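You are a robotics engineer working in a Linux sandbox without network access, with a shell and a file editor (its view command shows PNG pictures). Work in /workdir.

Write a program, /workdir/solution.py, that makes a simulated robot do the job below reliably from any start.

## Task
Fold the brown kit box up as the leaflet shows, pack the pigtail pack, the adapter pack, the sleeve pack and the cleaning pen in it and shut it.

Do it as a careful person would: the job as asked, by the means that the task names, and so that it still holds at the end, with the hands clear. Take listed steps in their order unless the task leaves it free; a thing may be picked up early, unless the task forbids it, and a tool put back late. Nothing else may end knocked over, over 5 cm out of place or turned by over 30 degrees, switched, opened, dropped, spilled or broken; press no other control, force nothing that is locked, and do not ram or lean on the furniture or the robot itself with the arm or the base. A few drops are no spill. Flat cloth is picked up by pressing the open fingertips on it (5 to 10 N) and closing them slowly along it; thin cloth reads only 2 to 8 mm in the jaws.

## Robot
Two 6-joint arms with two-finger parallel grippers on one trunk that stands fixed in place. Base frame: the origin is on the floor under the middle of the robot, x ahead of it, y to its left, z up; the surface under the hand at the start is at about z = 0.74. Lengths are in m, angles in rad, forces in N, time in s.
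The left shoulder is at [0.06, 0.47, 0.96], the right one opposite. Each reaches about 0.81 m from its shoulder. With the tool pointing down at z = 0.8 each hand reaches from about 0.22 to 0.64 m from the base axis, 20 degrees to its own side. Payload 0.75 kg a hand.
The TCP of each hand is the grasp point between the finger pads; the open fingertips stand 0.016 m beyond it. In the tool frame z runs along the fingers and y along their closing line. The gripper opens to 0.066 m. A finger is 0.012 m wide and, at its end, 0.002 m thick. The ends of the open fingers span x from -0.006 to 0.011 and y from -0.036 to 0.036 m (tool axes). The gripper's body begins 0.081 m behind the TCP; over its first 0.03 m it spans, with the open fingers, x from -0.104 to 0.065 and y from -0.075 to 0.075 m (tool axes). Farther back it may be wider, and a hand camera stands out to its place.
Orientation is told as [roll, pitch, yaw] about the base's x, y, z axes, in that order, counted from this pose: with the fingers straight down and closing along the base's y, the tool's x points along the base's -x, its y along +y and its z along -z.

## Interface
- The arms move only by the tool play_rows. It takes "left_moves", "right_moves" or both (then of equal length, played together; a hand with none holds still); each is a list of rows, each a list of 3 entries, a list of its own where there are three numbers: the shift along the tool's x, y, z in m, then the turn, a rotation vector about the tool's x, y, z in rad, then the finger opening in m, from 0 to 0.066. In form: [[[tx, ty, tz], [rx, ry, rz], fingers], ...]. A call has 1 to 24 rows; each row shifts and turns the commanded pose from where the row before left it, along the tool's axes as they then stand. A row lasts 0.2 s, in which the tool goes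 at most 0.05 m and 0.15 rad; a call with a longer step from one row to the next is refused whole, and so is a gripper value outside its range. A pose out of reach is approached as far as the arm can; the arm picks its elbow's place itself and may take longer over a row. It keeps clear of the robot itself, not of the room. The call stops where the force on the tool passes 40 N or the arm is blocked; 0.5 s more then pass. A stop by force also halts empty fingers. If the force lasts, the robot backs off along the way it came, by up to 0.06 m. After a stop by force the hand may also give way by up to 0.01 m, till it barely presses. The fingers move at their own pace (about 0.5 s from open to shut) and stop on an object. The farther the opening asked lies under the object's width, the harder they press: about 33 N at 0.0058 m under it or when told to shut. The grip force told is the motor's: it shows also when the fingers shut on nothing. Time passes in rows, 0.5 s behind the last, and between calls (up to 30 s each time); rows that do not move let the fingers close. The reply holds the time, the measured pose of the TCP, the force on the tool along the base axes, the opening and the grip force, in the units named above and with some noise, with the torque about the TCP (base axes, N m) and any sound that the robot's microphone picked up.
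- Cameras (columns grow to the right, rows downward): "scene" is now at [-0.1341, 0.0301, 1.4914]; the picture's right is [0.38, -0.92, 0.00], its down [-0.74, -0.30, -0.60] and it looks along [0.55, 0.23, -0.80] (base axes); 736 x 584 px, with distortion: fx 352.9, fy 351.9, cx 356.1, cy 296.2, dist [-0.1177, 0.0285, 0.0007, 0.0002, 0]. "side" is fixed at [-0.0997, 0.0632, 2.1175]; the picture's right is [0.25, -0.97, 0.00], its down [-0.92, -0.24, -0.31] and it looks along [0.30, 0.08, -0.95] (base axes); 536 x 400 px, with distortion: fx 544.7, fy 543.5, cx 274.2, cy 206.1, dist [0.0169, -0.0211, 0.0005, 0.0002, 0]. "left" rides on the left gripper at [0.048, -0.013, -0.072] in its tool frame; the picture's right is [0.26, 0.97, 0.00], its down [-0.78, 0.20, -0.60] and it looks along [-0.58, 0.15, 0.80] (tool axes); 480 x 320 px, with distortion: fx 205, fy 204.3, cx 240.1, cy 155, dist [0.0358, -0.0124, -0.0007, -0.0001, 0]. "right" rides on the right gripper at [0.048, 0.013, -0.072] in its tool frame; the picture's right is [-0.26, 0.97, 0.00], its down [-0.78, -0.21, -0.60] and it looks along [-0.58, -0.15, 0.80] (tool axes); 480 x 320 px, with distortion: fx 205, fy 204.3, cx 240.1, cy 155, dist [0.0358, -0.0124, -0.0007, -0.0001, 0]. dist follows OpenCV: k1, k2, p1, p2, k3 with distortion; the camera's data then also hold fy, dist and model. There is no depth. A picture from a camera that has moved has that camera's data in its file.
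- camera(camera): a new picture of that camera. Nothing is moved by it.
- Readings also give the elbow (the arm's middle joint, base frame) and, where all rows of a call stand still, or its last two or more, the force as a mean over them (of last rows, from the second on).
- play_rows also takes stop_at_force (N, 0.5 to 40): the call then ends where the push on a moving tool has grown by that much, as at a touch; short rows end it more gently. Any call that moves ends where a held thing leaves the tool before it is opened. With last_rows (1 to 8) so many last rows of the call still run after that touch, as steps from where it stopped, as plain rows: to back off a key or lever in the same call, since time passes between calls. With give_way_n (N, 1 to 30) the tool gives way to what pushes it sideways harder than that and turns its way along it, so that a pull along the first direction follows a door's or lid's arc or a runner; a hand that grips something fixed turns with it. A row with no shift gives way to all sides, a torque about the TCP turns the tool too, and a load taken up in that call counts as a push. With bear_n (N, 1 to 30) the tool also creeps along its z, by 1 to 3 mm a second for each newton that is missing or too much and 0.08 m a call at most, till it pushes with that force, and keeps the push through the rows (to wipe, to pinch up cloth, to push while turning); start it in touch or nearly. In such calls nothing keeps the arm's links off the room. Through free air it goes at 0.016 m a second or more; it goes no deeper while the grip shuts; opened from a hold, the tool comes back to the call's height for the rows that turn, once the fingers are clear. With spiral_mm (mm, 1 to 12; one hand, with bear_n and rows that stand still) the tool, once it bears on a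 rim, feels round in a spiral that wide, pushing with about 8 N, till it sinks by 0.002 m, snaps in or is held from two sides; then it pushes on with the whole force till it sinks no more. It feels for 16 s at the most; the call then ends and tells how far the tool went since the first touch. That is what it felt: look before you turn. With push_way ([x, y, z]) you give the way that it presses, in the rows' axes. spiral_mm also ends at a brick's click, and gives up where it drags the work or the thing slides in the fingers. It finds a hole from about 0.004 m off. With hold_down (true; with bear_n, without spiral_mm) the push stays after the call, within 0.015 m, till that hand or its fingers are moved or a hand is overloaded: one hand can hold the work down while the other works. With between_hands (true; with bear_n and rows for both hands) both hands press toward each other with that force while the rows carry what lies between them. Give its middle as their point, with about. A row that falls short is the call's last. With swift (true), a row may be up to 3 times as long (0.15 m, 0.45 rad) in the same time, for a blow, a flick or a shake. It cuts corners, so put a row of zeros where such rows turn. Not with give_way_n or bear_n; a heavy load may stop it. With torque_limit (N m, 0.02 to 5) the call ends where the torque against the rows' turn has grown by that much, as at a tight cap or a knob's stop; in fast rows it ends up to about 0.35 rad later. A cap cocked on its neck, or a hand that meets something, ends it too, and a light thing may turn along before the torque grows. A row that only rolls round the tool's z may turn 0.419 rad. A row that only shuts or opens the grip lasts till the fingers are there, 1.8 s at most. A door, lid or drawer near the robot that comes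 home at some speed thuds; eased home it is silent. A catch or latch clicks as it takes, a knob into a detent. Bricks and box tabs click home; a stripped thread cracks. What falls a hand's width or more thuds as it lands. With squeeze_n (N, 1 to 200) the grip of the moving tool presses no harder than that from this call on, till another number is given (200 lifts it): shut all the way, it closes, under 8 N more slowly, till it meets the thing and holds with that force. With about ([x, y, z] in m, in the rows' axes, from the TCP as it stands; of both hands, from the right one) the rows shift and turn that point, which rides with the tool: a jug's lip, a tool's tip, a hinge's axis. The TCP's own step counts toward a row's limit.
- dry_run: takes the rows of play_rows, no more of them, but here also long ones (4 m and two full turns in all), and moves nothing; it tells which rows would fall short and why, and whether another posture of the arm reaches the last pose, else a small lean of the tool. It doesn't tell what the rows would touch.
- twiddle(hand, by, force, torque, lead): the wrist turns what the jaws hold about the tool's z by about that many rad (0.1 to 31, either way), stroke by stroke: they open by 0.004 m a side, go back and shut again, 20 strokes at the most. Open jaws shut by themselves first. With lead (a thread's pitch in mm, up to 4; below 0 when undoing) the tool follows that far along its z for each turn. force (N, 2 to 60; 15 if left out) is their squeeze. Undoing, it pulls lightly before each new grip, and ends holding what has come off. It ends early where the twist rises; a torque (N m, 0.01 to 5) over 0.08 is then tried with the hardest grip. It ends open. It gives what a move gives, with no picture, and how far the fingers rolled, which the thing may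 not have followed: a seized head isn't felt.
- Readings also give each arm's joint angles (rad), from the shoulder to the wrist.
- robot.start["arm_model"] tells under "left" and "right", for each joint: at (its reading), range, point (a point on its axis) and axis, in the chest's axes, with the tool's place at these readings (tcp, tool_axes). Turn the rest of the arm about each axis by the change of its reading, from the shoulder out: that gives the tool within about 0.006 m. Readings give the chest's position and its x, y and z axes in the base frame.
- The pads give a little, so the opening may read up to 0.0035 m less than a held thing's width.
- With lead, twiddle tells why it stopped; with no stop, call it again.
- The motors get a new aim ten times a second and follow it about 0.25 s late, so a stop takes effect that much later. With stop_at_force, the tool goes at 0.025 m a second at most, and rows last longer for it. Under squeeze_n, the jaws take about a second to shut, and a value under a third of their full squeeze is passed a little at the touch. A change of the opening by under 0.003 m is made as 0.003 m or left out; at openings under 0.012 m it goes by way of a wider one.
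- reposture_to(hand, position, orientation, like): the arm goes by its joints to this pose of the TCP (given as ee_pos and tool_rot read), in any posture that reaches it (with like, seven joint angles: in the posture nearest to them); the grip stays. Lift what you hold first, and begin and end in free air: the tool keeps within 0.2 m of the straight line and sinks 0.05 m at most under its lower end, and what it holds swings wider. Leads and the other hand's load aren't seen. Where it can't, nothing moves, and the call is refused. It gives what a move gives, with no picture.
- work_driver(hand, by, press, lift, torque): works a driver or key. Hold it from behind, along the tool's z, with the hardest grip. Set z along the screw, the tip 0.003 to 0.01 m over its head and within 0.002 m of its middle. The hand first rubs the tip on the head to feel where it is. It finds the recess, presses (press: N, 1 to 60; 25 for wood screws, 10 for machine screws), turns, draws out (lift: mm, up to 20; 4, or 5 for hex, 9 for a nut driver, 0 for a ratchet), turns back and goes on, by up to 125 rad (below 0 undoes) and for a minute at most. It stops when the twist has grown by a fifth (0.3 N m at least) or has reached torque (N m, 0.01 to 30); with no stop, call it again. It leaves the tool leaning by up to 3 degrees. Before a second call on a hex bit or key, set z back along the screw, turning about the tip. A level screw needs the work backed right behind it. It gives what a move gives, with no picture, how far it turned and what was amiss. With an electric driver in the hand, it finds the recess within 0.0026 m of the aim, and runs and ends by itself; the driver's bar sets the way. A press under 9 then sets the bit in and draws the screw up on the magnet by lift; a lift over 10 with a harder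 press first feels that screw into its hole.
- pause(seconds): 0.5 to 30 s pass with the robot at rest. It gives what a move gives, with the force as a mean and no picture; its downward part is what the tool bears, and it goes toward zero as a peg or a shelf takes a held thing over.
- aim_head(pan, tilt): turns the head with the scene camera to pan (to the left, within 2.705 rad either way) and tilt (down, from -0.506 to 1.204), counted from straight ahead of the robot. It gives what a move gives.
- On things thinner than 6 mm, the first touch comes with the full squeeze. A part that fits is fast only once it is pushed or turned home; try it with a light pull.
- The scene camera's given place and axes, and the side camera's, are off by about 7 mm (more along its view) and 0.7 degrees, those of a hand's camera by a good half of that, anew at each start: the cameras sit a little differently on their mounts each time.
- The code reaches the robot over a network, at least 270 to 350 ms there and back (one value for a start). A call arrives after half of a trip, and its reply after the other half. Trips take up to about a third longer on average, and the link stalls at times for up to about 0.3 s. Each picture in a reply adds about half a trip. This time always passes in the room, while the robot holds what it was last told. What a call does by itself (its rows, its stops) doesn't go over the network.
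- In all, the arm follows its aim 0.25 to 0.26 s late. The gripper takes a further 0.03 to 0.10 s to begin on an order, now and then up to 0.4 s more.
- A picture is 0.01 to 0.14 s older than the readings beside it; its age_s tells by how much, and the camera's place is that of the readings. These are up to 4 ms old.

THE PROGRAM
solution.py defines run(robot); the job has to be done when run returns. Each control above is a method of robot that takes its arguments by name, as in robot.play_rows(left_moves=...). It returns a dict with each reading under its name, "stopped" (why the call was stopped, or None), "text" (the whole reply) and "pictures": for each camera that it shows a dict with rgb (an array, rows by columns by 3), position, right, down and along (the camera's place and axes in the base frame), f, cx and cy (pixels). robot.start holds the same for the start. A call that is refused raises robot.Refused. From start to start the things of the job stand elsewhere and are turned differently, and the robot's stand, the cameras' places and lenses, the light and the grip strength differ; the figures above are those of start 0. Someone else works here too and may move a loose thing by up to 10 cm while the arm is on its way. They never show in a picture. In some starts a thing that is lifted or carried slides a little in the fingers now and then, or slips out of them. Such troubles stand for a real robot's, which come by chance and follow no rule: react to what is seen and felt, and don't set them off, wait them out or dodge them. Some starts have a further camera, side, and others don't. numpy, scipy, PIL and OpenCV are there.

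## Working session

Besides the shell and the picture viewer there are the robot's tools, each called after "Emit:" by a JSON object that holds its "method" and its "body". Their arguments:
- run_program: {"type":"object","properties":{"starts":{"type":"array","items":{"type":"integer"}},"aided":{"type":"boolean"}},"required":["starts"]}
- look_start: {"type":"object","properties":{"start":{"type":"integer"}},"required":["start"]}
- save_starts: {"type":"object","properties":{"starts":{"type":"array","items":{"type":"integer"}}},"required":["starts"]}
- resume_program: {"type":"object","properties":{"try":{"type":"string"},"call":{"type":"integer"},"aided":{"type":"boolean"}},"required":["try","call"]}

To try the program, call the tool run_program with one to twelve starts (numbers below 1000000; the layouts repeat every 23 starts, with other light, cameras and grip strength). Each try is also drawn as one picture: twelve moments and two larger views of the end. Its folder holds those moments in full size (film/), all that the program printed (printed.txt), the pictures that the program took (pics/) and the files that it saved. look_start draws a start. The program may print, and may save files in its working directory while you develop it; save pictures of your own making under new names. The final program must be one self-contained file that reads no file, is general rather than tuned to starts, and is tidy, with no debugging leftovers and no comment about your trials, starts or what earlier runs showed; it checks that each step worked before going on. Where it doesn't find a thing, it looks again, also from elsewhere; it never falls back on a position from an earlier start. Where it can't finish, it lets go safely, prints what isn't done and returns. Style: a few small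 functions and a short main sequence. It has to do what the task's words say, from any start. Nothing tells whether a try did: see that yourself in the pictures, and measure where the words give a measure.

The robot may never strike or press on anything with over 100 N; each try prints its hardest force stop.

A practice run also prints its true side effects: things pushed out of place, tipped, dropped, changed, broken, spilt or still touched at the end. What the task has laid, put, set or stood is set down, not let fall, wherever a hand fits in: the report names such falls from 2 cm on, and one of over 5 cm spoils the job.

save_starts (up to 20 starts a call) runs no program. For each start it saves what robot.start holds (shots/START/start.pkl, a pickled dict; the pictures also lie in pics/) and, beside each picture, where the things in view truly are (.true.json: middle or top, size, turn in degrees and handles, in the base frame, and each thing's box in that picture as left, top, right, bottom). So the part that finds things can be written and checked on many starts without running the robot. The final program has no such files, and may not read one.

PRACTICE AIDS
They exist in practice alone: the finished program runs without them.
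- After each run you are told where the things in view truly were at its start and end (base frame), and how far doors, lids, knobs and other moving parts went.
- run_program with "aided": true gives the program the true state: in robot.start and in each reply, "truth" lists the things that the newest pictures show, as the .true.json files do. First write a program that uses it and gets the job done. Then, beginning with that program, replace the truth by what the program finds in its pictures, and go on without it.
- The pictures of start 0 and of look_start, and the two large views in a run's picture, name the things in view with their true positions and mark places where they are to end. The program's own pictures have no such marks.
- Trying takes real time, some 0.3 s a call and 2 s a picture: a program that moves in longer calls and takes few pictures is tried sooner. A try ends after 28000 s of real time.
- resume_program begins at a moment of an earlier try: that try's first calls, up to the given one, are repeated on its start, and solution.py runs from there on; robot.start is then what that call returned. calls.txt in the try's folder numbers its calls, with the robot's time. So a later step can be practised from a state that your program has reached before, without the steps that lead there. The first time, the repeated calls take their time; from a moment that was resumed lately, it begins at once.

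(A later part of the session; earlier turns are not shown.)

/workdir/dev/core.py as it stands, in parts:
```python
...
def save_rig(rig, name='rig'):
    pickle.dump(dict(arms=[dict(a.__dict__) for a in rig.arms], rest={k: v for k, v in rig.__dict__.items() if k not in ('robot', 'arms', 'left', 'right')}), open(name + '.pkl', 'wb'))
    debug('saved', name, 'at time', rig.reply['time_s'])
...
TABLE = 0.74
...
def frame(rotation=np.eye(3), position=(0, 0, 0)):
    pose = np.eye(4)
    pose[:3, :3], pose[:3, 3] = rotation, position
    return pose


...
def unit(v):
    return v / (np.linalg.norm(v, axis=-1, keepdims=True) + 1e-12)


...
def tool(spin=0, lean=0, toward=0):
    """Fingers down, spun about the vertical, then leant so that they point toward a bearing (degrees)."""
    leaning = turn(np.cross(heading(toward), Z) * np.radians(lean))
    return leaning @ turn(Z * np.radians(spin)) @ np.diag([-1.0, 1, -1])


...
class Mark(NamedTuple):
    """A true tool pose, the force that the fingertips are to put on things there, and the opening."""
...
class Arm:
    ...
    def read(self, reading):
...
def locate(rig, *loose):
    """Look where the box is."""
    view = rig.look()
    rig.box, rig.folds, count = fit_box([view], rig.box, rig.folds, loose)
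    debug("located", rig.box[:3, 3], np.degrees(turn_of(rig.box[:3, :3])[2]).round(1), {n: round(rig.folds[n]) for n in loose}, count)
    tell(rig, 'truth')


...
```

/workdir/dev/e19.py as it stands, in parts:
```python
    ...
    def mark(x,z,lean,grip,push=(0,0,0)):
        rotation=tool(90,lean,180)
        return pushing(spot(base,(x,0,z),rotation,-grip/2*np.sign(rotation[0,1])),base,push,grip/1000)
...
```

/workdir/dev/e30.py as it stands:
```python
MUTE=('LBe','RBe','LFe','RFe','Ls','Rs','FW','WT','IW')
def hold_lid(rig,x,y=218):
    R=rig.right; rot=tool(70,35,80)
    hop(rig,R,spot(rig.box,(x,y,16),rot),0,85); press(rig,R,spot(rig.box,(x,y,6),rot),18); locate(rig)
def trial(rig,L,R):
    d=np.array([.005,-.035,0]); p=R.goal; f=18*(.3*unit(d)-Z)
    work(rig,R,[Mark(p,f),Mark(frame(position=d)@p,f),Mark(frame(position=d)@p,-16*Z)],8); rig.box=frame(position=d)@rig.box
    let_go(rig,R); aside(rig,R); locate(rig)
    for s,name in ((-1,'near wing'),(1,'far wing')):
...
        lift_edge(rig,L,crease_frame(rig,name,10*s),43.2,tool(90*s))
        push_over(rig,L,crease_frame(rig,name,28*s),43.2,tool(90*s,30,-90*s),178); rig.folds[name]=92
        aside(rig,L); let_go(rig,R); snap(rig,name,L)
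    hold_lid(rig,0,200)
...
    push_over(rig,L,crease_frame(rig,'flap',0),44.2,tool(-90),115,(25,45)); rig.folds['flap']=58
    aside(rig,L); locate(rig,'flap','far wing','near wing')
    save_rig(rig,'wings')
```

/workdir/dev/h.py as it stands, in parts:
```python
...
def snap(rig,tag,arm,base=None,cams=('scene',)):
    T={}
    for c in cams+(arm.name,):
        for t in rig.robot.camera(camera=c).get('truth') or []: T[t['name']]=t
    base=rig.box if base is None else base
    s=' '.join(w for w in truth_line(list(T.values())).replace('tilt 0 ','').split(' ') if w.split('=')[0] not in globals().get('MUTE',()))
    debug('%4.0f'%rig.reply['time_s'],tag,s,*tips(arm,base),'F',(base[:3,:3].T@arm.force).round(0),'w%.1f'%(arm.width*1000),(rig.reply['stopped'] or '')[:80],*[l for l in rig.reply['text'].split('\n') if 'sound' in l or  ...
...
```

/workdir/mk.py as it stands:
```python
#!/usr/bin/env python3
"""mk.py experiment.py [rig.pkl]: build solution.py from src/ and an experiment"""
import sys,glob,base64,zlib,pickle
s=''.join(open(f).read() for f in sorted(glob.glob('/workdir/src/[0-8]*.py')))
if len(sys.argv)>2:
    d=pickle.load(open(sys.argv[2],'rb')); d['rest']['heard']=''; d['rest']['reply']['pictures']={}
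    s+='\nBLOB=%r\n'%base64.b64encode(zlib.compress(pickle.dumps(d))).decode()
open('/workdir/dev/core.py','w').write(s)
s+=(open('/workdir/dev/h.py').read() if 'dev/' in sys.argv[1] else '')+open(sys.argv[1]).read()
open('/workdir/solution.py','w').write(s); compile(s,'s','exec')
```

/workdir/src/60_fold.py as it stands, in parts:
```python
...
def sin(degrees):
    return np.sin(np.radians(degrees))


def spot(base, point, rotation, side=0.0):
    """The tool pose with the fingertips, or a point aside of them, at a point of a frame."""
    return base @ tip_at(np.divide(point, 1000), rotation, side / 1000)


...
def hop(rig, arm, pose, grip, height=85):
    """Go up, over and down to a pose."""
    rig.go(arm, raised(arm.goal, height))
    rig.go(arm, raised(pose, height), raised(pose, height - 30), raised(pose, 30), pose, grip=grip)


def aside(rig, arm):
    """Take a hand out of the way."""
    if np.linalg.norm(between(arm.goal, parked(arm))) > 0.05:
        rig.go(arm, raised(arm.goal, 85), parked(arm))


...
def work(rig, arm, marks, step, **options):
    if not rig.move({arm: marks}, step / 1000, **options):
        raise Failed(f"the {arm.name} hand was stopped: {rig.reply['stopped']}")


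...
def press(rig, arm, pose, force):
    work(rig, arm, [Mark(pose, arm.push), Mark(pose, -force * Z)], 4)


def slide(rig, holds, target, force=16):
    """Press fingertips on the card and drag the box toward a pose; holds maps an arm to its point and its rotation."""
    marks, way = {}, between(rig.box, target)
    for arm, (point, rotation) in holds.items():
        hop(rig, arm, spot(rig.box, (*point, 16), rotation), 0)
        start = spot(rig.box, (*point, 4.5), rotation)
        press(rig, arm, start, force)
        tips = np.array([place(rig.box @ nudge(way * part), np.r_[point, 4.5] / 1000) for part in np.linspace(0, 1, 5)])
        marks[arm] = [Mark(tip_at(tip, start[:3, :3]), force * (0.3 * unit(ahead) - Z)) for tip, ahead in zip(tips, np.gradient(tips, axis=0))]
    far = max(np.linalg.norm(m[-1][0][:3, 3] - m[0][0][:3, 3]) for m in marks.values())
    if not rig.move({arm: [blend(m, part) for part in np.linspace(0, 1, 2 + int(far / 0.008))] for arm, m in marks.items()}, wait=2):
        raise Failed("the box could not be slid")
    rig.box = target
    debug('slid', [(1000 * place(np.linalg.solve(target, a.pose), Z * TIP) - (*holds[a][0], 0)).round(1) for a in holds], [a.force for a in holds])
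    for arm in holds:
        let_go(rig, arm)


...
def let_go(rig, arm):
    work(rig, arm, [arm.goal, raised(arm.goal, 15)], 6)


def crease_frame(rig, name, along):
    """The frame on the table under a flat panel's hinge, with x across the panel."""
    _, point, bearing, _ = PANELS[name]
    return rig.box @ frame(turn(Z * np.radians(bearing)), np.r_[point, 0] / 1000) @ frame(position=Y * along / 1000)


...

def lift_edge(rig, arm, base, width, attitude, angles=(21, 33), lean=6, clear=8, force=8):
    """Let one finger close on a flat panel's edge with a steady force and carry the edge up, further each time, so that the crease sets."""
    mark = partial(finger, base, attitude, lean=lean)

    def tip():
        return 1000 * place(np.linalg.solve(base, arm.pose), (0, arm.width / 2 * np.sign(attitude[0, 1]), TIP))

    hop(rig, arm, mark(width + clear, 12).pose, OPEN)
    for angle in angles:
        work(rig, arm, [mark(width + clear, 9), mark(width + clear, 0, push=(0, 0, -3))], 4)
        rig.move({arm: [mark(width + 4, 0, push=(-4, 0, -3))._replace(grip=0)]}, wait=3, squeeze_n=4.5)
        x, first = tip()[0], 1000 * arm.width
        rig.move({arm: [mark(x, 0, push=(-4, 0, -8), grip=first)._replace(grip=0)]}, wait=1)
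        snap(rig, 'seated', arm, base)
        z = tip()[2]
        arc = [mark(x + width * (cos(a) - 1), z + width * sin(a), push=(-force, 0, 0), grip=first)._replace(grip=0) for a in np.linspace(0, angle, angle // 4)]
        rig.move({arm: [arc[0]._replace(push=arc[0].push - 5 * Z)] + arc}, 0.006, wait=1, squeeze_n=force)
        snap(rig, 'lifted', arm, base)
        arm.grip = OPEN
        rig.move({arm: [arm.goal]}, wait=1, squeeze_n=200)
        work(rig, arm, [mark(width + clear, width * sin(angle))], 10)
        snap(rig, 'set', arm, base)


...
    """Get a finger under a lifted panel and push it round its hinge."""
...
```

```bash
cd /workdir && python3 - <<'EOF'
s=open('src/60_fold.py').read()
s=s.replace("angles=(21, 33), lean=6, clear=8, force=8):","lifts=((29, 8), (52, 6.5)), lean=6, clear=8):").replace("    for angle in angles:\n","    for angle, force in lifts:\n")
s=s.replace("[mark(width + clear, width * sin(angle))]","[mark(width + clear, width * sin(angle) - 5)]")
s=s.replace('''def slide(rig''','''def drag(rig, arm, x, y):
    """Draw the box along with the hand that presses on it, till its middle is at x, y."""
    way, start = np.array([x, y, TABLE]) - rig.box[:3, 3], arm.goal
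    if np.linalg.norm(way) > 0.005:
        end, push = frame(position=way + 0.003 * unit(way)) @ start, 18 * (0.3 * unit(way) - Z)
        work(rig, arm, [Mark(start, push), Mark(end, push), Mark(frame(position=way) @ start, -18 * Z)], 8)
        rig.box = frame(position=way) @ rig.box
        locate(rig)


def slide(rig''',1)
open('src/60_fold.py','w').write(s)
open('dev/e30.py','w').write('''MUTE=('LBe','RBe','LFe','RFe','Ls','Rs','FW','WT','IW')
def hold_lid(rig,x,y=218):
    R=rig.right; rot=tool(70,35,80)
    hop(rig,R,spot(rig.box,(x,y,16),rot),0,85); press(rig,R,spot(rig.box,(x,y,6),rot),18)
def trial(rig,L,R):
    drag(rig,R,.39,-.11); let_go(rig,R)
    for s,name in ((-1,'near wing'),(1,'far wing')):
        hold_lid(rig,-35*s); drag(rig,R,.365-.022*s,-.11); locate(rig)
        lift_edge(rig,L,crease_frame(rig,name,10*s),43.2,tool(90*s))
        push_over(rig,L,crease_frame(rig,name,28*s),43.2,tool(90*s,30,-90*s),178); rig.folds[name]=92
        aside(rig,L); let_go(rig,R); snap(rig,name,L)
    hold_lid(rig,0,200); locate(rig)
    lift_edge(rig,L,crease_frame(rig,'flap',0),44.2,tool(-90))
    push_over(rig,L,crease_frame(rig,'flap',0),44.2,tool(-90),115,(25,45)); rig.folds['flap']=58
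    aside(rig,L); locate(rig,'flap','far wing','near wing')
    save_rig(rig,'wings')
''')
EOF
./mk.py dev/e30.py dev/lidheld7.pkl && dev/fake.py
```

```text
ok, about 154 s
```

```bash
cd /workdir && ls && ls src dev && wc -l src/*.py && cat dev/e30.py && cat dev/h.py
```

```text
dev
mk.py
pics
runs
shots
solution.py
src
start0
dev:
a.png
b.png
core.py
cp.sh
creased7.pkl
e1.py
e10.py
e11.py
e12.py
e13.py
e14.py
e15.py
e16.py
e17.py
e18.py
e19.py
e2.py
e20.py
e21.py
e22.py
e23.py
e24.py
e25.py
e26.py
e27.py
e28.py
e29.py
e3.py
e30.py
e4.py
e5.py
e6.py
e7.py
e8.py
e9.py
ears7.pkl
fake.py
fits7.pkl
geo.py
h.py
held7.pkl
it.py
k.py
lay.json
lay.py
layouts.png
left7.pkl
lf.py
lib0.py
lidheld7.pkl
m.py
mv.py
near7.pkl
ov.py
ov0.png
ov1.png
packed7.pkl
pinned7.pkl
raised7.pkl
reach.py
rig7.pkl
right7.pkl
rolled7.pkl
sheet.py
sides7.pkl
t.py
tail.sh
tray7.pkl
u.py
v.py
x.py
y.py

src:
05_debug.py
10_geom.py
20_arm.py
30_view.py
40_blank.py
45_box.py
50_survey.py
55_items.py
58_room.py
60_fold.py
65_front.py
70_pack.py
   46 src/05_debug.py
   78 src/10_geom.py
  201 src/20_arm.py
   47 src/30_view.py
  165 src/40_blank.py
   99 src/45_box.py
   48 src/50_survey.py
  117 src/55_items.py
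   30 src/58_room.py
  171 src/60_fold.py
   78 src/65_front.py
  102 src/70_pack.py
 1182 total
MUTE=('LBe','RBe','LFe','RFe','Ls','Rs','FW','WT','IW')
def hold_lid(rig,x,y=218):
    R=rig.right; rot=tool(70,35,80)
    hop(rig,R,spot(rig.box,(x,y,16),rot),0,85); press(rig,R,spot(rig.box,(x,y,6),rot),18)
def trial(rig,L,R):
    drag(rig,R,.39,-.11); let_go(rig,R)
    for s,name in ((-1,'near wing'),(1,'far wing')):
        hold_lid(rig,-35*s); drag(rig,R,.365-.022*s,-.11); locate(rig)
        lift_edge(rig,L,crease_frame(rig,name,10*s),43.2,tool(90*s))
        push_over(rig,L,crease_frame(rig,name,28*s),43.2,tool(90*s,30,-90*s),178); rig.folds[name]=92
        aside(rig,L); let_go(rig,R); snap(rig,name,L)
    hold_lid(rig,0,200); locate(rig)
    lift_edge(rig,L,crease_frame(rig,'flap',0),44.2,tool(-90))
    push_over(rig,L,crease_frame(rig,'flap',0),44.2,tool(-90),115,(25,45)); rig.folds['flap']=58
    aside(rig,L); locate(rig,'flap','far wing','near wing')
    save_rig(rig,'wings')
def B(rig,x,y,z): return place(rig.box,np.array([x,y,z])/1000)
def Rb(rig,*a): return rig.box[:3,:3]@tool(*a)
def where(rig,arm,side=0): return (place(np.linalg.inv(rig.box)@arm.pose,(0,side,TIP))*1000).round(1)
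def say(rig,tag,arm,side=0,cam='scene'):
    s=truth_line(rig.robot.camera(camera=cam).get('truth')) if cam else ''
    debug('%4.0f'%rig.reply['time_s'],tag,s,where(rig,arm,side),'F',[(rig.box[:3,:3].T@a.force).round(0).tolist() for a in rig.arms],'w%.1f'%(arm.width*1000),(rig.reply['stopped'] or '')[:80],*[l for l in rig.reply['text'].split('\n') if 'sound' in l or 'heard' in l or 'reach' in l])
def Fb(rig,*f): return rig.box[:3,:3]@np.array(f,float)
def ang(rig,cam='left'): return truth_line(rig.robot.camera(camera=cam).get('truth')).replace('tilt 0','')
def tips(arm,base): return [(place(np.linalg.inv(base)@arm.pose,(0,s*arm.width/2,TIP))*1000).round(1) for s in (-1,1)]
def run(robot):
    rig=load_rig(robot,BLOB)
    try: trial(rig,*rig.arms)
    except Failed as e: debug('FAILED',e)
def snap(rig,tag,arm,base=None,cams=('scene',)):
    T={}
    for c in cams+(arm.name,):
        for t in rig.robot.camera(camera=c).get('truth') or []: T[t['name']]=t
    base=rig.box if base is None else base
    s=' '.join(w for w in truth_line(list(T.values())).replace('tilt 0 ','').split(' ') if w.split('=')[0] not in globals().get('MUTE',()))
    debug('%4.0f'%rig.reply['time_s'],tag,s,*tips(arm,base),'F',(base[:3,:3].T@arm.force).round(0),'w%.1f'%(arm.width*1000),(rig.reply['stopped'] or '')[:80],*[l for l in rig.reply['text'].split('\n') if 'sound' in l or 'heard' in l or 'reach' in l])
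def drag_hold(rig,x,y,at=30):
    L=rig.left; rot=tool(0,35,-90)
    hop(rig,L,spot(rig.box,(0,at,16),rot),0); press(rig,L,spot(rig.box,(0,at,5),rot),18)
    d=np.array([x,y,TABLE])-rig.box[:3,3]; p=L.goal; f=18*(.3*unit(d)-Z)
    work(rig,L,[Mark(p,f),Mark(frame(position=d)@p,f),Mark(frame(position=d)@p,-16*Z)],8)
    rig.box=frame(position=d)@rig.box
def things(rig):
    inv=np.linalg.inv(rig.box)
    debug([(t['name'][:3],(1000*place(inv,t['centre'])).round().tolist(),t['yaw'],t['tilt']) for t in rig.robot.camera(camera='scene')['truth'] if 'box' not in t['name']])
```

```bash
cd /workdir && cat src/05_debug.py src/10_geom.py src/20_arm.py
```

```text
import pickle, os, time
import numpy as np
np.set_printoptions(suppress=True, linewidth=220, precision=4)
def debug(*a): print(*a, flush=True)
def plain(o):
    if isinstance(o, (list, tuple)): return [plain(i) for i in o]
    if isinstance(o, dict): return {k: plain(v) for k, v in o.items()}
    if type(o).__name__ == 'View': return dict(view=1, rgb=o.rgb, pose=o.pose, arm=o.arm.name if o.arm else None, q=o.q, f=o.focus[0], fy=o.focus[1], cx=o.centre[0], cy=o.centre[1], dist=o.dist)
    if type(o).__name__ == 'Arm': return dict(o.__dict__)
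    return o
def keep(name, o): pickle.dump(plain(o), open(name + '.pkl', 'wb'))
SHORT = {'left side':'Ls','right side':'Rs','left front ear':'LFe','right front ear':'RFe','left back ear':'LBe','right back ear':'RBe','front wall':'FW','wall top':'WT','inner wall':'IW','back wall':'BW','lid':'Lid','left lid wing':'Lw','right lid wing':'Rw','lid flap':'Fl'}
def truth_line(truth):
    out = []
    for t in truth or []:
        n = t['name'].replace('brown kit box', '').strip()
        if n == '': out.insert(0, 'box %s yaw %s tilt %s |' % (t['centre'], t['yaw'], t['tilt']))
        elif n in SHORT and abs(t['now']) > 0.6: out.append('%s=%.0f' % (SHORT[n], t['now']))
    return ' '.join(out)
def tell(rig, tag='', arm=None, cam='scene'):
    s = ''
    if cam:
        r = rig.robot.camera(camera=cam); s = truth_line(r.get('truth'))
    if arm:
        inv = np.linalg.inv(rig.box)
        s += '  tip %s goal %s F %s w %.1f' % ((place(inv @ arm.pose, (0, 0, TIP)) * 1000).round(1), (place(inv @ arm.goal, (0, 0, TIP)) * 1000).round(1), (inv[:3, :3] @ arm.force).round(0), arm.width * 1000)
    snd = [l for l in rig.reply['text'].split('\n') if 'sound' in l or 'heard' in l or 'reach' in l]
    debug('%5.0f' % rig.reply['time_s'], tag, s, (rig.reply['stopped'] or '')[:90], *snd)
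def save_rig(rig, name='rig'):
    pickle.dump(dict(arms=[dict(a.__dict__) for a in rig.arms], rest={k: v for k, v in rig.__dict__.items() if k not in ('robot', 'arms', 'left', 'right')}), open(name + '.pkl', 'wb'))
    debug('saved', name, 'at time', rig.reply['time_s'])
def load_rig(robot, blob):
    import base64, zlib
    d = pickle.loads(zlib.decompress(base64.b64decode(blob)))
    rig = Rig.__new__(Rig); rig.robot = robot; rig.folds = {}; rig.__dict__.update(d['rest'])
    rig.arms = [Arm.__new__(Arm) for _ in range(2)]
    for a, s in zip(rig.arms, d['arms']): a.__dict__.update(s)
    rig.left, rig.right = rig.arms
    for a in rig.arms:
        for k,n in (('bend',6),('trim',6),('push',3),('pushing',3)): a.__dict__.setdefault(k,np.zeros(n))
    return rig
def log(rig, rows, options):
    with open('moves.pkl', 'ab') as f:
        pickle.dump(dict(box=rig.box, t=rig.reply['time_s'], stopped=rig.reply['stopped'], text=rig.reply['text'], options=options, n={k: len(v) for k, v in rows.items()}, arms={a.name: dict(q=a.q, aim=a.aim, slack=a.slack, push=a.push, command=a.command, force=a.force, pose=a.pose) for a in rig.arms}), f)
def extra(rig):
    debug('   ', [l for l in rig.reply['text'].split('\n') if not any(l.startswith(p) for p in ('time_s', 'left_', 'right_', 'chest', 'head', 'left joints', 'right joints'))])
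from functools import partial
from itertools import product
from typing import NamedTuple

import cv2
import numpy as np
from scipy.ndimage import map_coordinates
from scipy.optimize import least_squares
from scipy.spatial.transform import Rotation

TABLE = 0.74
CARD = 0.003
OPEN = 0.066
TIP = 0.017  # from the TCP to the fingertips
X, Y, Z = np.eye(3)


class Failed(Exception):
    """A step that did not work."""


# ---------------------------------------------------------------- geometry

def turn(vector):
    return cv2.Rodrigues(np.asarray(vector, float))[0]


def turn_of(rotation):
    return Rotation.from_matrix(rotation).as_rotvec()


def frame(rotation=np.eye(3), position=(0, 0, 0)):
    pose = np.eye(4)
    pose[:3, :3], pose[:3, 3] = rotation, position
    return pose


def nudge(six):
    """The pose of a rotation vector and a shift."""
    return frame(turn(six[:3]), six[3:])


def between(a, b):
    """Rotation vector and shift from pose a to pose b, in the axes of a."""
    step = np.linalg.solve(a, b)
    return np.r_[turn_of(step[:3, :3]), step[:3, 3]]


def hinge(axis, point, angle):
    rotation = turn(np.asarray(axis) * angle)
    return frame(rotation, point - rotation @ point)


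def on_table(x, y, yaw):
    return frame(turn(Z * yaw), (x, y, TABLE))


def place(pose, points):
    return np.asarray(points) @ pose[:3, :3].T + pose[:3, 3]


def unit(v):
    return v / (np.linalg.norm(v, axis=-1, keepdims=True) + 1e-12)


def heading(degrees):
    return np.array([np.cos(np.radians(degrees)), np.sin(np.radians(degrees)), 0])


def tool(spin=0, lean=0, toward=0):
    """Fingers down, spun about the vertical, then leant so that they point toward a bearing (degrees)."""
    leaning = turn(np.cross(heading(toward), Z) * np.radians(lean))
    return leaning @ turn(Z * np.radians(spin)) @ np.diag([-1.0, 1, -1])


def tip_at(point, rotation, side=0.0):
    """The tool pose that puts the fingertips (or a point aside of them along tool y) at a point."""
    return frame(rotation, np.asarray(point) - rotation @ (0, side, TIP))


# ---------------------------------------------------------------- arms

JOINTS = [0, 1, 3, 4, 5, 6]
SLACK = np.array([2.9, 11.3, 7.3, 2.5, 3.5, 2]) * 1e-3  # how far each joint trails its command
STIFFNESS = np.array([43, 265, 227, 78, 37, 10.4])  # N m per rad


class Mark(NamedTuple):
    """A true tool pose, the force that the fingertips are to put on things there, and the opening."""
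    pose: np.ndarray
    push: np.ndarray = np.zeros(3)
    grip: float = None

    def toward(self, other, part):
        step = between(self.pose, other.pose)
        grip = None if other.grip is None else self.grip + (other.grip - self.grip) * part
        return Mark(self.pose @ nudge(step * part), self.push + (other.push - self.push) * part, grip)


class Arm:
    """One arm's kinematics, with the errors of its readings and what it was last told."""

    def __init__(self, name, reading):
        model = reading["arm_model"][name]
        chest = np.array(reading["chest position"])
        self.name = name
        self.axes = unit(np.array(model["axis"])[JOINTS])
        self.points = np.array(model["point"])[JOINTS] + chest
        self.rest = np.array(model["at"])[JOINTS]
        self.limits = np.array(model["range"])[JOINTS]
        self.home = frame(turn(turn_of(np.transpose(model["tool_axes"]))), model["tcp"] + chest)
        self.offset = np.zeros(6)
        self.grip = OPEN
        self.read(reading)
        self.mount = np.linalg.solve(self.read_pose, camera_pose(reading["pictures"][name]))
        self.restart()

    def chain(self, q):
        """The tool's pose, the joints' axes and a point on each."""
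        pose, axes, points = np.eye(4), [], []
        for axis, point, angle in zip(self.axes, self.points, q - self.rest):
            axes.append(pose[:3, :3] @ axis)
            points.append(place(pose, point))
            pose = pose @ hinge(axis, point, angle)
        return pose @ self.home, np.array(axes), np.array(points)

    def solve(self, pose, q):
        """The joint angles near q for a tool pose, or None."""
        for _ in range(40):
            now, axes, points = self.chain(q)
            miss = np.r_[turn_of(pose[:3, :3] @ now[:3, :3].T), pose[:3, 3] - now[:3, 3]]
            if np.abs(miss).max() < 2e-5:
                return q
            jac = np.c_[axes, np.cross(axes, now[:3, 3] - points)].T
            step = np.linalg.solve(jac.T @ jac + 1e-6 * np.eye(6), jac.T @ miss)
            q = q + step * min(1, 0.4 / np.abs(step).max())
        return None

    def read(self, reading):
        rotation = Rotation.from_euler("xyz", reading[self.name + "_tool_rot"]).as_matrix()
        self.read_pose = frame(rotation @ tool(), reading[self.name + "_ee_pos"])
        self.q = np.array(reading[self.name + "_joint angles"])[JOINTS]
        finer = self.solve(self.read_pose, self.q)
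        if finer is not None and np.abs(finer - self.q).max() < 0.02:
            self.q = finer
        self.force = np.array(reading[self.name + "_force"])
        self.width = reading[self.name + "_grip_width"]

    def restart(self):
        """The commanded pose is the measured one: at the start and after a stop."""
        self.command, self.aim = self.chain(self.q)[0], self.q
        self.slack, self.bend = np.zeros((2, 6))
        self.push = np.zeros(3)

    @property
    def pose(self):
        """Where the tool truly is."""
        return self.chain(self.q + self.offset)[0]

    @property
    def goal(self):
        """Where the tool is meant to be."""
        return self.chain(self.aim + self.offset)[0]

    def within_limits(self, q):
        return q is not None and np.all(np.abs(q - self.offset - self.limits.mean(1)) < np.ptp(self.limits, axis=1) / 2 - 0.04)

    def posture(self, pose):
        """The true joint angles for a tool pose with the wrist unflipped, or None."""
        for spin in (0, 2, -2):
            q = self.solve(pose, np.r_[self.rest[:3], 0, 1.2, spin])
            if q is not None:
                q[5] = (q[5] + np.pi) % (2 * np.pi) - np.pi
                if self.within_limits(q) and q[4] > 0:
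                    return q
        return None

    def plan(self, marks, step):
        """Joint readings, pushes and openings, row by row, on straight lines through marks."""
        last, q, path = Mark(self.goal, self.push, self.grip), self.aim + self.offset, []
        for mark in marks:
            mark = mark if isinstance(mark, Mark) else Mark(mark)
            mark = mark._replace(grip=last.grip if mark.grip is None else mark.grip)
            turning, shift = np.linalg.norm(between(last.pose, mark.pose).reshape(2, 3), axis=1)
            if turning > 1.5 and self.posture(mark.pose) is not None:
                path += [(joints, mark.push, mark.grip) for joints in self.swing(q, self.posture(mark.pose))]
                last, q = mark, path[-1][0] + self.offset
                continue
            count = 1 + int(max(shift / step, turning / min(0.12, 16 * step), np.linalg.norm(mark.push - last.push) / 3.1))
            for part in np.arange(1, count + 1) / count:
                now = last.toward(mark, part)
                q = self.solve(now.pose, q)
                if not self.within_limits(q):
                    raise Failed(f"the {self.name} hand does not reach {mark.pose[:3, 3].round(3)}")
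                path.append((q - self.offset, now.push, now.grip))
            last = mark
        return path or [(self.aim, self.push, self.grip)]

    def swing(self, q, end):
        """Rows for a wide turn in free air: it goes by the joints, so that the wrist turns the right way round, and arches a little."""
        def arched(part):
            joints = q + part * (end - q)
            pose = self.chain(joints)[0]
            pose[2, 3] = max(pose[2, 3], np.interp(part, (0, 1), heights) + 0.025 * np.sin(np.pi * part))
            higher = self.solve(pose, joints)
            return higher if self.within_limits(higher) else joints

        heights = [self.chain(joints)[0][2, 3] for joints in (q, end)]
        poses = [self.chain(arched(part))[0] for part in np.linspace(0, 1, 9)]
        steps = np.array([between(a, b) for a, b in zip(poses, poses[1:])])
        count = 1 + int(8 * np.linalg.norm(steps.reshape(-1, 2, 3) / [[0.13], [0.038]], axis=2).max())
        return [arched(part) - self.offset for part in np.arange(1, count + 1) / count]

    def row(self, q, push, grip):
        """The row that takes the joints to q, led by their slack, by the shoulder's sag and by what a push bends them."""
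        pose, axes, points = self.chain(q)
        levers = np.cross(axes, place(pose, Z * TIP) - points)
        bend = levers @ push / STIFFNESS
        self.slack = np.clip(self.slack + (q + bend - self.aim - self.bend) / 0.003, -1, 1)
        self.bend, self.push, self.grip = bend, push, grip
        lead = self.slack * SLACK
        reach = np.linalg.norm(place(pose, Z * -0.1)[:2] - points[1, :2])
        lead[1] += (reach - 0.37) * (0.03 * self.slack[1] - 0.047) - 0.003
        command = self.chain(q + bend + lead)[0]
        step = between(self.command, command)
        step *= min(1, 0.049 / (np.linalg.norm(step[3:]) + 1e-9), 0.149 / (np.linalg.norm(step[:3]) + 1e-9))
        self.command, self.aim = self.command @ nudge(step), q
        return [step[3:].tolist(), step[:3].tolist(), float(self.grip)]


class Rig:
    """The robot: its two arms, its cameras and what is known of the box."""

    def __init__(self, robot):
        self.robot = robot
        self.left, self.right = self.arms = [Arm(name, robot.start) for name in ("left", "right")]
        self.head_error = np.eye(4)
        self.box, self.folds = None, {}
        self.heard = ""

    def note(self, reply):
        self.reply = reply
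        self.heard += reply["text"]
        for arm in self.arms:
            arm.read(reply)
        return reply

    def move(self, paths, step=0.035, wait=0, **options):
        """Take each arm through its poses. Tells whether the way was gone without a stop."""
        plans = {arm: arm.plan(marks, step) for arm, marks in paths.items()}
        count = max(map(len, plans.values())) + wait
        for first in range(0, count, 24):
            rows = {arm.name + "_moves": [arm.row(*plan[min(k, len(plan) - 1)]) for k in range(first, min(first + 24, count))]
                    for arm, plan in plans.items()}
            reply = self.note(self.robot.play_rows(**rows, **options))
            log(self, rows, options)
            if reply["stopped"] or "out of reach" in reply["text"]:
                holding = {arm: [Mark(arm.goal, arm.push)] for arm in self.arms if arm not in plans and arm.push.any()}
                for arm in self.arms if reply["stopped"] else plans:
                    arm.restart()
                if holding and reply["stopped"]:
                    self.move(holding, 0.004)
                    self.reply = reply
                return False
        return True

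    def go(self, arm, *poses, grip=None, step=0.035, wait=0):
        """Move one arm through free air."""
        arm.grip = arm.grip if grip is None else grip
        if not self.move({arm: poses}, step, wait):
            raise Failed(f"the {arm.name} hand was stopped on its way: {self.reply['stopped']}")

    def look(self, arm=None):
        """A picture from a hand, or from the head."""
        name = arm.name if arm else "scene"
        picture = self.robot.camera(camera=name)["pictures"][name]
        if arm:
            return View(picture, arm.pose @ arm.mount, arm)
        return View(picture, camera_pose(picture) @ self.head_error)
```

```bash
cd /workdir && cat src/60_fold.py src/65_front.py
```

```text
# ---------------------------------------------------------------- moves about the box (lengths in mm, angles in degrees)

def cos(degrees):
    return np.cos(np.radians(degrees))


def sin(degrees):
    return np.sin(np.radians(degrees))


def spot(base, point, rotation, side=0.0):
    """The tool pose with the fingertips, or a point aside of them, at a point of a frame."""
    return base @ tip_at(np.divide(point, 1000), rotation, side / 1000)


def pushing(pose, base, force, grip=None):
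    return Mark(pose, base[:3, :3] @ force, grip)


def raised(pose, height):
    """The pose straight above, with the fingertips at least so high over the table."""
    return frame(pose[:3, :3], pose[:3, 3] + Z * max(0, TABLE + height / 1000 - place(pose, Z * TIP)[2]))


def hop(rig, arm, pose, grip, height=85):
    """Go up, over and down to a pose."""
    rig.go(arm, raised(arm.goal, height))
    rig.go(arm, raised(pose, height), raised(pose, height - 30), raised(pose, 30), pose, grip=grip)


def aside(rig, arm):
    """Take a hand out of the way."""
    if np.linalg.norm(between(arm.goal, parked(arm))) > 0.05:
        rig.go(arm, raised(arm.goal, 85), parked(arm))


def other(rig, arm):
    return rig.left if arm is rig.right else rig.right


def work(rig, arm, marks, step, **options):
    if not rig.move({arm: marks}, step / 1000, **options):
        raise Failed(f"the {arm.name} hand was stopped: {rig.reply['stopped']}")


def hold(rig, arm, x, y, force=20):
    """Press the card on the table with shut fingertips, the hand leaning toward its own side."""
    rotation = tool(-10, 38, 80) if arm is rig.right else tool(0, 28, -90)
    hop(rig, arm, spot(rig.box, (x, y, 16), rotation), 0)
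    press(rig, arm, spot(rig.box, (x, y, 6), rotation), force)


def press(rig, arm, pose, force):
    work(rig, arm, [Mark(pose, arm.push), Mark(pose, -force * Z)], 4)


def drag(rig, arm, x, y):
    """Draw the box along with the hand that presses on it, till its middle is at x, y."""
    way, start = np.array([x, y, TABLE]) - rig.box[:3, 3], arm.goal
    if np.linalg.norm(way) > 0.005:
        end, push = frame(position=way + 0.003 * unit(way)) @ start, 18 * (0.3 * unit(way) - Z)
        work(rig, arm, [Mark(start, push), Mark(end, push), Mark(frame(position=way) @ start, -18 * Z)], 8)
        rig.box = frame(position=way) @ rig.box
        locate(rig)


def slide(rig, holds, target, force=16):
    """Press fingertips on the card and drag the box toward a pose; holds maps an arm to its point and its rotation."""
    marks, way = {}, between(rig.box, target)
    for arm, (point, rotation) in holds.items():
        hop(rig, arm, spot(rig.box, (*point, 16), rotation), 0)
        start = spot(rig.box, (*point, 4.5), rotation)
        press(rig, arm, start, force)
        tips = np.array([place(rig.box @ nudge(way * part), np.r_[point, 4.5] / 1000) for part in np.linspace(0, 1, 5)])
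        marks[arm] = [Mark(tip_at(tip, start[:3, :3]), force * (0.3 * unit(ahead) - Z)) for tip, ahead in zip(tips, np.gradient(tips, axis=0))]
    far = max(np.linalg.norm(m[-1][0][:3, 3] - m[0][0][:3, 3]) for m in marks.values())
    if not rig.move({arm: [blend(m, part) for part in np.linspace(0, 1, 2 + int(far / 0.008))] for arm, m in marks.items()}, wait=2):
        raise Failed("the box could not be slid")
    rig.box = target
    debug('slid', [(1000 * place(np.linalg.solve(target, a.pose), Z * TIP) - (*holds[a][0], 0)).round(1) for a in holds], [a.force for a in holds])
    for arm in holds:
        let_go(rig, arm)


def blend(marks, part):
    """The mark at a part of the way through evenly spaced marks."""
    k, rest = divmod(min(part, 0.9999) * (len(marks) - 1), 1)
    return marks[int(k)].toward(marks[int(k) + 1], rest)


def let_go(rig, arm):
    work(rig, arm, [arm.goal, raised(arm.goal, 15)], 6)


def crease_frame(rig, name, along):
    """The frame on the table under a flat panel's hinge, with x across the panel."""
    _, point, bearing, _ = PANELS[name]
    return rig.box @ frame(turn(Z * np.radians(bearing)), np.r_[point, 0] / 1000) @ frame(position=Y * along / 1000)


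def finger(base, attitude, x, z, lean=8, push=(0, 0, 0), grip=66, outer=1):
    """The mark for the outer (or the inner) fingertip at a point of a crease's frame, leant from an attitude toward the hinge."""
    rotation = turn(Y * np.radians(lean)) @ attitude
    return pushing(spot(base, (x, 0, z), rotation, outer * grip / 2 * np.sign(rotation[0, 1])), base, push, grip / 1000)


def lift_edge(rig, arm, base, width, attitude, lifts=((29, 8), (52, 6.5)), lean=6, clear=8):
    """Let one finger close on a flat panel's edge with a steady force and carry the edge up, further each time, so that the crease sets."""
    mark = partial(finger, base, attitude, lean=lean)

    def tip():
        return 1000 * place(np.linalg.solve(base, arm.pose), (0, arm.width / 2 * np.sign(attitude[0, 1]), TIP))

    hop(rig, arm, mark(width + clear, 12).pose, OPEN)
    for angle, force in lifts:
        work(rig, arm, [mark(width + clear, 9), mark(width + clear, 0, push=(0, 0, -3))], 4)
        rig.move({arm: [mark(width + 4, 0, push=(-4, 0, -3))._replace(grip=0)]}, wait=3, squeeze_n=4.5)
        x, first = tip()[0], 1000 * arm.width
        rig.move({arm: [mark(x, 0, push=(-4, 0, -8), grip=first)._replace(grip=0)]}, wait=1)
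        snap(rig, 'seated', arm, base)
        z = tip()[2]
        arc = [mark(x + width * (cos(a) - 1), z + width * sin(a), push=(-force, 0, 0), grip=first)._replace(grip=0) for a in np.linspace(0, angle, angle // 4)]
        rig.move({arm: [arc[0]._replace(push=arc[0].push - 5 * Z)] + arc}, 0.006, wait=1, squeeze_n=force)
        snap(rig, 'lifted', arm, base)
        arm.grip = OPEN
        rig.move({arm: [arm.goal]}, wait=1, squeeze_n=200)
        work(rig, arm, [mark(width + clear, width * sin(angle) - 5)], 10)
        snap(rig, 'set', arm, base)


def push_over(rig, arm, base, width, attitude, angle, leans=(8, 8), grip=66):
    """Get a finger under a lifted panel and push it round its hinge."""
    mark = partial(finger, base, attitude, grip=grip)

    def under(a, force=2):
        radius, behind = width - min(3 + 0.3 * a, 11), 1.5 if grip else 3.5
        x, z = radius * cos(a) + behind * sin(a), 1.5 + radius * sin(a) - behind * cos(a)
        return mark(x, max(z, 3), np.interp(a, (0, angle), leans), (-force * sin(a), 0, force * cos(a)))

    work(rig, arm, [mark(width + 12, 5, leans[0])] + [under(a) for a in np.linspace(0, angle, angle // 9)], 8, wait=1)
    if angle > 160:
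        work(rig, arm, [under(angle, 9)], 8, wait=1)
    snap(rig, 'folded', arm, base)
    work(rig, arm, [under(a, 0) for a in np.linspace(angle, 0.5 * angle, 6)] + [mark(width * cos(0.5 * angle) + 22, width - 8, leans[0])], 12)


def fold_up(rig, arm, name, width, angle, attitude, along=0):
    base, attitude = crease_frame(rig, name, along), turn(-Z * np.radians(PANELS[name][2])) @ attitude
    lift_edge(rig, arm, base, width, attitude)
    push_over(rig, arm, base, width, attitude, angle)
    rig.folds[name] = 0.57 * (angle - 11)


def fold_ear(rig, arm, sx, sy, angle):
    """Sweep an ear round with one finger, then squeeze it toward its side so that it stays in."""
    def behind(a, upright, gap, grip):
        up, inward = np.array([sx * cos(upright), 0, sin(upright)]), np.array([-sx * sin(upright), 0, cos(upright)])
        way, back = cos(a) * sy * Y + sin(a) * inward, sin(a) * sy * Y - cos(a) * inward
        point = np.array([sx * 91.5, sy * 88.2, 1.5]) + 26 * up + 35 * way + gap * back
        return Mark(spot(rig.box, point, tool(sx * sy * min(a * 2 / 3, 90)), sy * grip / 2), grip=grip / 1000)

    hop(rig, arm, behind(0, 72, 27, 66).pose, OPEN)
    stages = np.array([(0, 72, 16, 66), (90, 72, 9, 62), (135, 78, 4, 40), (150, 86, 3, 26), (168, 90, 2, 13)])
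    sweep = [behind(a, *(np.interp(a, stages[:, 0], s) for s in stages.T[1:])) for a in np.linspace(0, angle, angle // 11)]
    rig.move({arm: sweep}, 0.009, wait=1)
    snap(rig, 'ear', arm)
    work(rig, arm, [sweep[-3], raised(sweep[-3].pose, 70)], 8)
    tell(rig, 'left', arm, arm.name)
    rig.folds[("near" if sx < 0 else "far") + (" front ear" if sy < 0 else " back ear")] = 0.57 * (angle - 11)


def crease_apex(rig):
    """Lift the inner wall's end and fold it well over while the other hand holds the front wall flat."""
    left, right = rig.arms
    beyond, steep = frame(position=X * 0.0565), tool(0, 42, -90)
    hold(rig, left, 0, 0, 18)
    locate(rig)
    lift_edge(rig, right, crease_frame(rig, "front wall", 0) @ beyond, 53.5, tool(90))
    rig.go(right, finger(crease_frame(rig, "front wall", 0) @ beyond, tool(90), 75, 30, 40, grip=0))
    rig.folds.update({"wall top": 14, "inner wall": 10})
    locate(rig)
    let_go(rig, left)
    rig.go(left, spot(rig.box, (0, -118, 16), steep))
    press(rig, left, spot(rig.box, (0, -118, 5), steep), 18)
    push_over(rig, right, crease_frame(rig, "front wall", 0) @ beyond, 53.5, tool(90), 135, (40, 55), 0)
    rig.go(right, raised(right.goal, 85), parked(right))
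    let_go(rig, left)
    rig.folds.update({"wall top": 60, "inner wall": 9})


def pinch_side(rig, arm, sx):
    """Stand a side upright between the fingers."""
    pose = spot(rig.box, (sx * 91.5, 30, 22), tool(90, 15, -90))
    hop(rig, arm, pose, OPEN)
    work(rig, arm, [Mark(pose, grip=0)], 4, wait=3)
    arm.grip = 0.03
    rig.move({arm: [pose]}, wait=2)


def roll_front(rig):
    """Raise the front wall and pin its top with one hand; with the other, stand the sides up and roll the inner wall in."""
    left, right = rig.arms
    base = crease_frame(rig, "front wall", -15)
    mark = partial(finger, base, tool(90))
    lift_edge(rig, right, base, 54, tool(90), 25, 30, 36)
    work(rig, right, [mark(60, 5, 35)], 10)
    work(rig, right, [mark(44 * cos(a) + 1.5 * sin(a), 1.5 + 44 * sin(a) - 1.5 * cos(a), max(35, 13 + a / 2), (-2 * sin(a), 0, 0)) for a in range(10, 91, 10)], 8)
    work(rig, right, [mark(1.5, 46, 58, (-2, 0, 0), grip) for grip in (50, 35, 22)] + [mark(1.5, 47, 58, (-2, 0, -9), 13)], 5, wait=1)
    snap(rig, 'pinned', right, base)
    let_go(rig, left)
    for sx in (-1, 1):
        pinch_side(rig, left, sx)
        snap(rig, 'side', right, base)
    save_rig(rig, 'pinned')
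    roll_in(rig)


def roll_in(rig):
    left, right = rig.arms
    mark = partial(finger, crease_frame(rig, "front wall", -15), tool(90))
    base = crease_frame(rig, "front wall", 45)

    def on_inner_wall(b, grip, force=3.5, gap=0):
        r = np.interp(b, (0, 60), (40, 44))
        x, z = -6.9 - r * cos(b) - (1.5 + gap) * sin(b), 54.5 - r * sin(b) + (1.5 + gap) * cos(b)
        return finger(base, tool(90), x, z, np.interp(b, (0, 60), (-30, -22)), (force * sin(b), 0, -force * cos(b) - 1), grip, -1)

    hop(rig, left, on_inner_wall(0, 58, 0, 20).pose, 0.058, 100)
    work(rig, left, [on_inner_wall(b, 58) for b in (0, 15, 30, 45)] + [on_inner_wall(64, 44)], 6)
    snap(rig, '64', left, base)
    work(rig, right, [mark(1.5, 47, 58, grip=13), mark(8, 50, 58, grip=30)], 5)
    snap(rig, 'right off', left, base)
    toward_wall = base[:3, :3] @ (cos(22), 0, sin(22))
    work(rig, left, [Mark(frame(position=0.008 * toward_wall) @ left.pose, 2 * Z, 0.01)], 3, wait=3)
    snap(rig, 'squeezed', left, base)
    work(rig, left, [Mark(left.goal, 6 * Z)], 3, wait=1)
    snap(rig, 'lifted', left, base)
    work(rig, left, [Mark(left.goal, -10 * Z)], 3, wait=1)
    snap(rig, 'pressed', left, base)
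    for less in (2, 3, 3, 15):
        left.grip = left.width + less / 1000
        rig.move({left: [Mark(left.goal, -4 * Z)]}, wait=2)
        snap(rig, 'ease', left, base)
    rig.go(left, raised(left.goal, 100), parked(left), step=0.02)
    snap(rig, 'left gone', right, base)
    rig.go(right, mark(25, 65, 58, grip=40), step=0.008)
    rig.go(right, raised(right.goal, 100))
```

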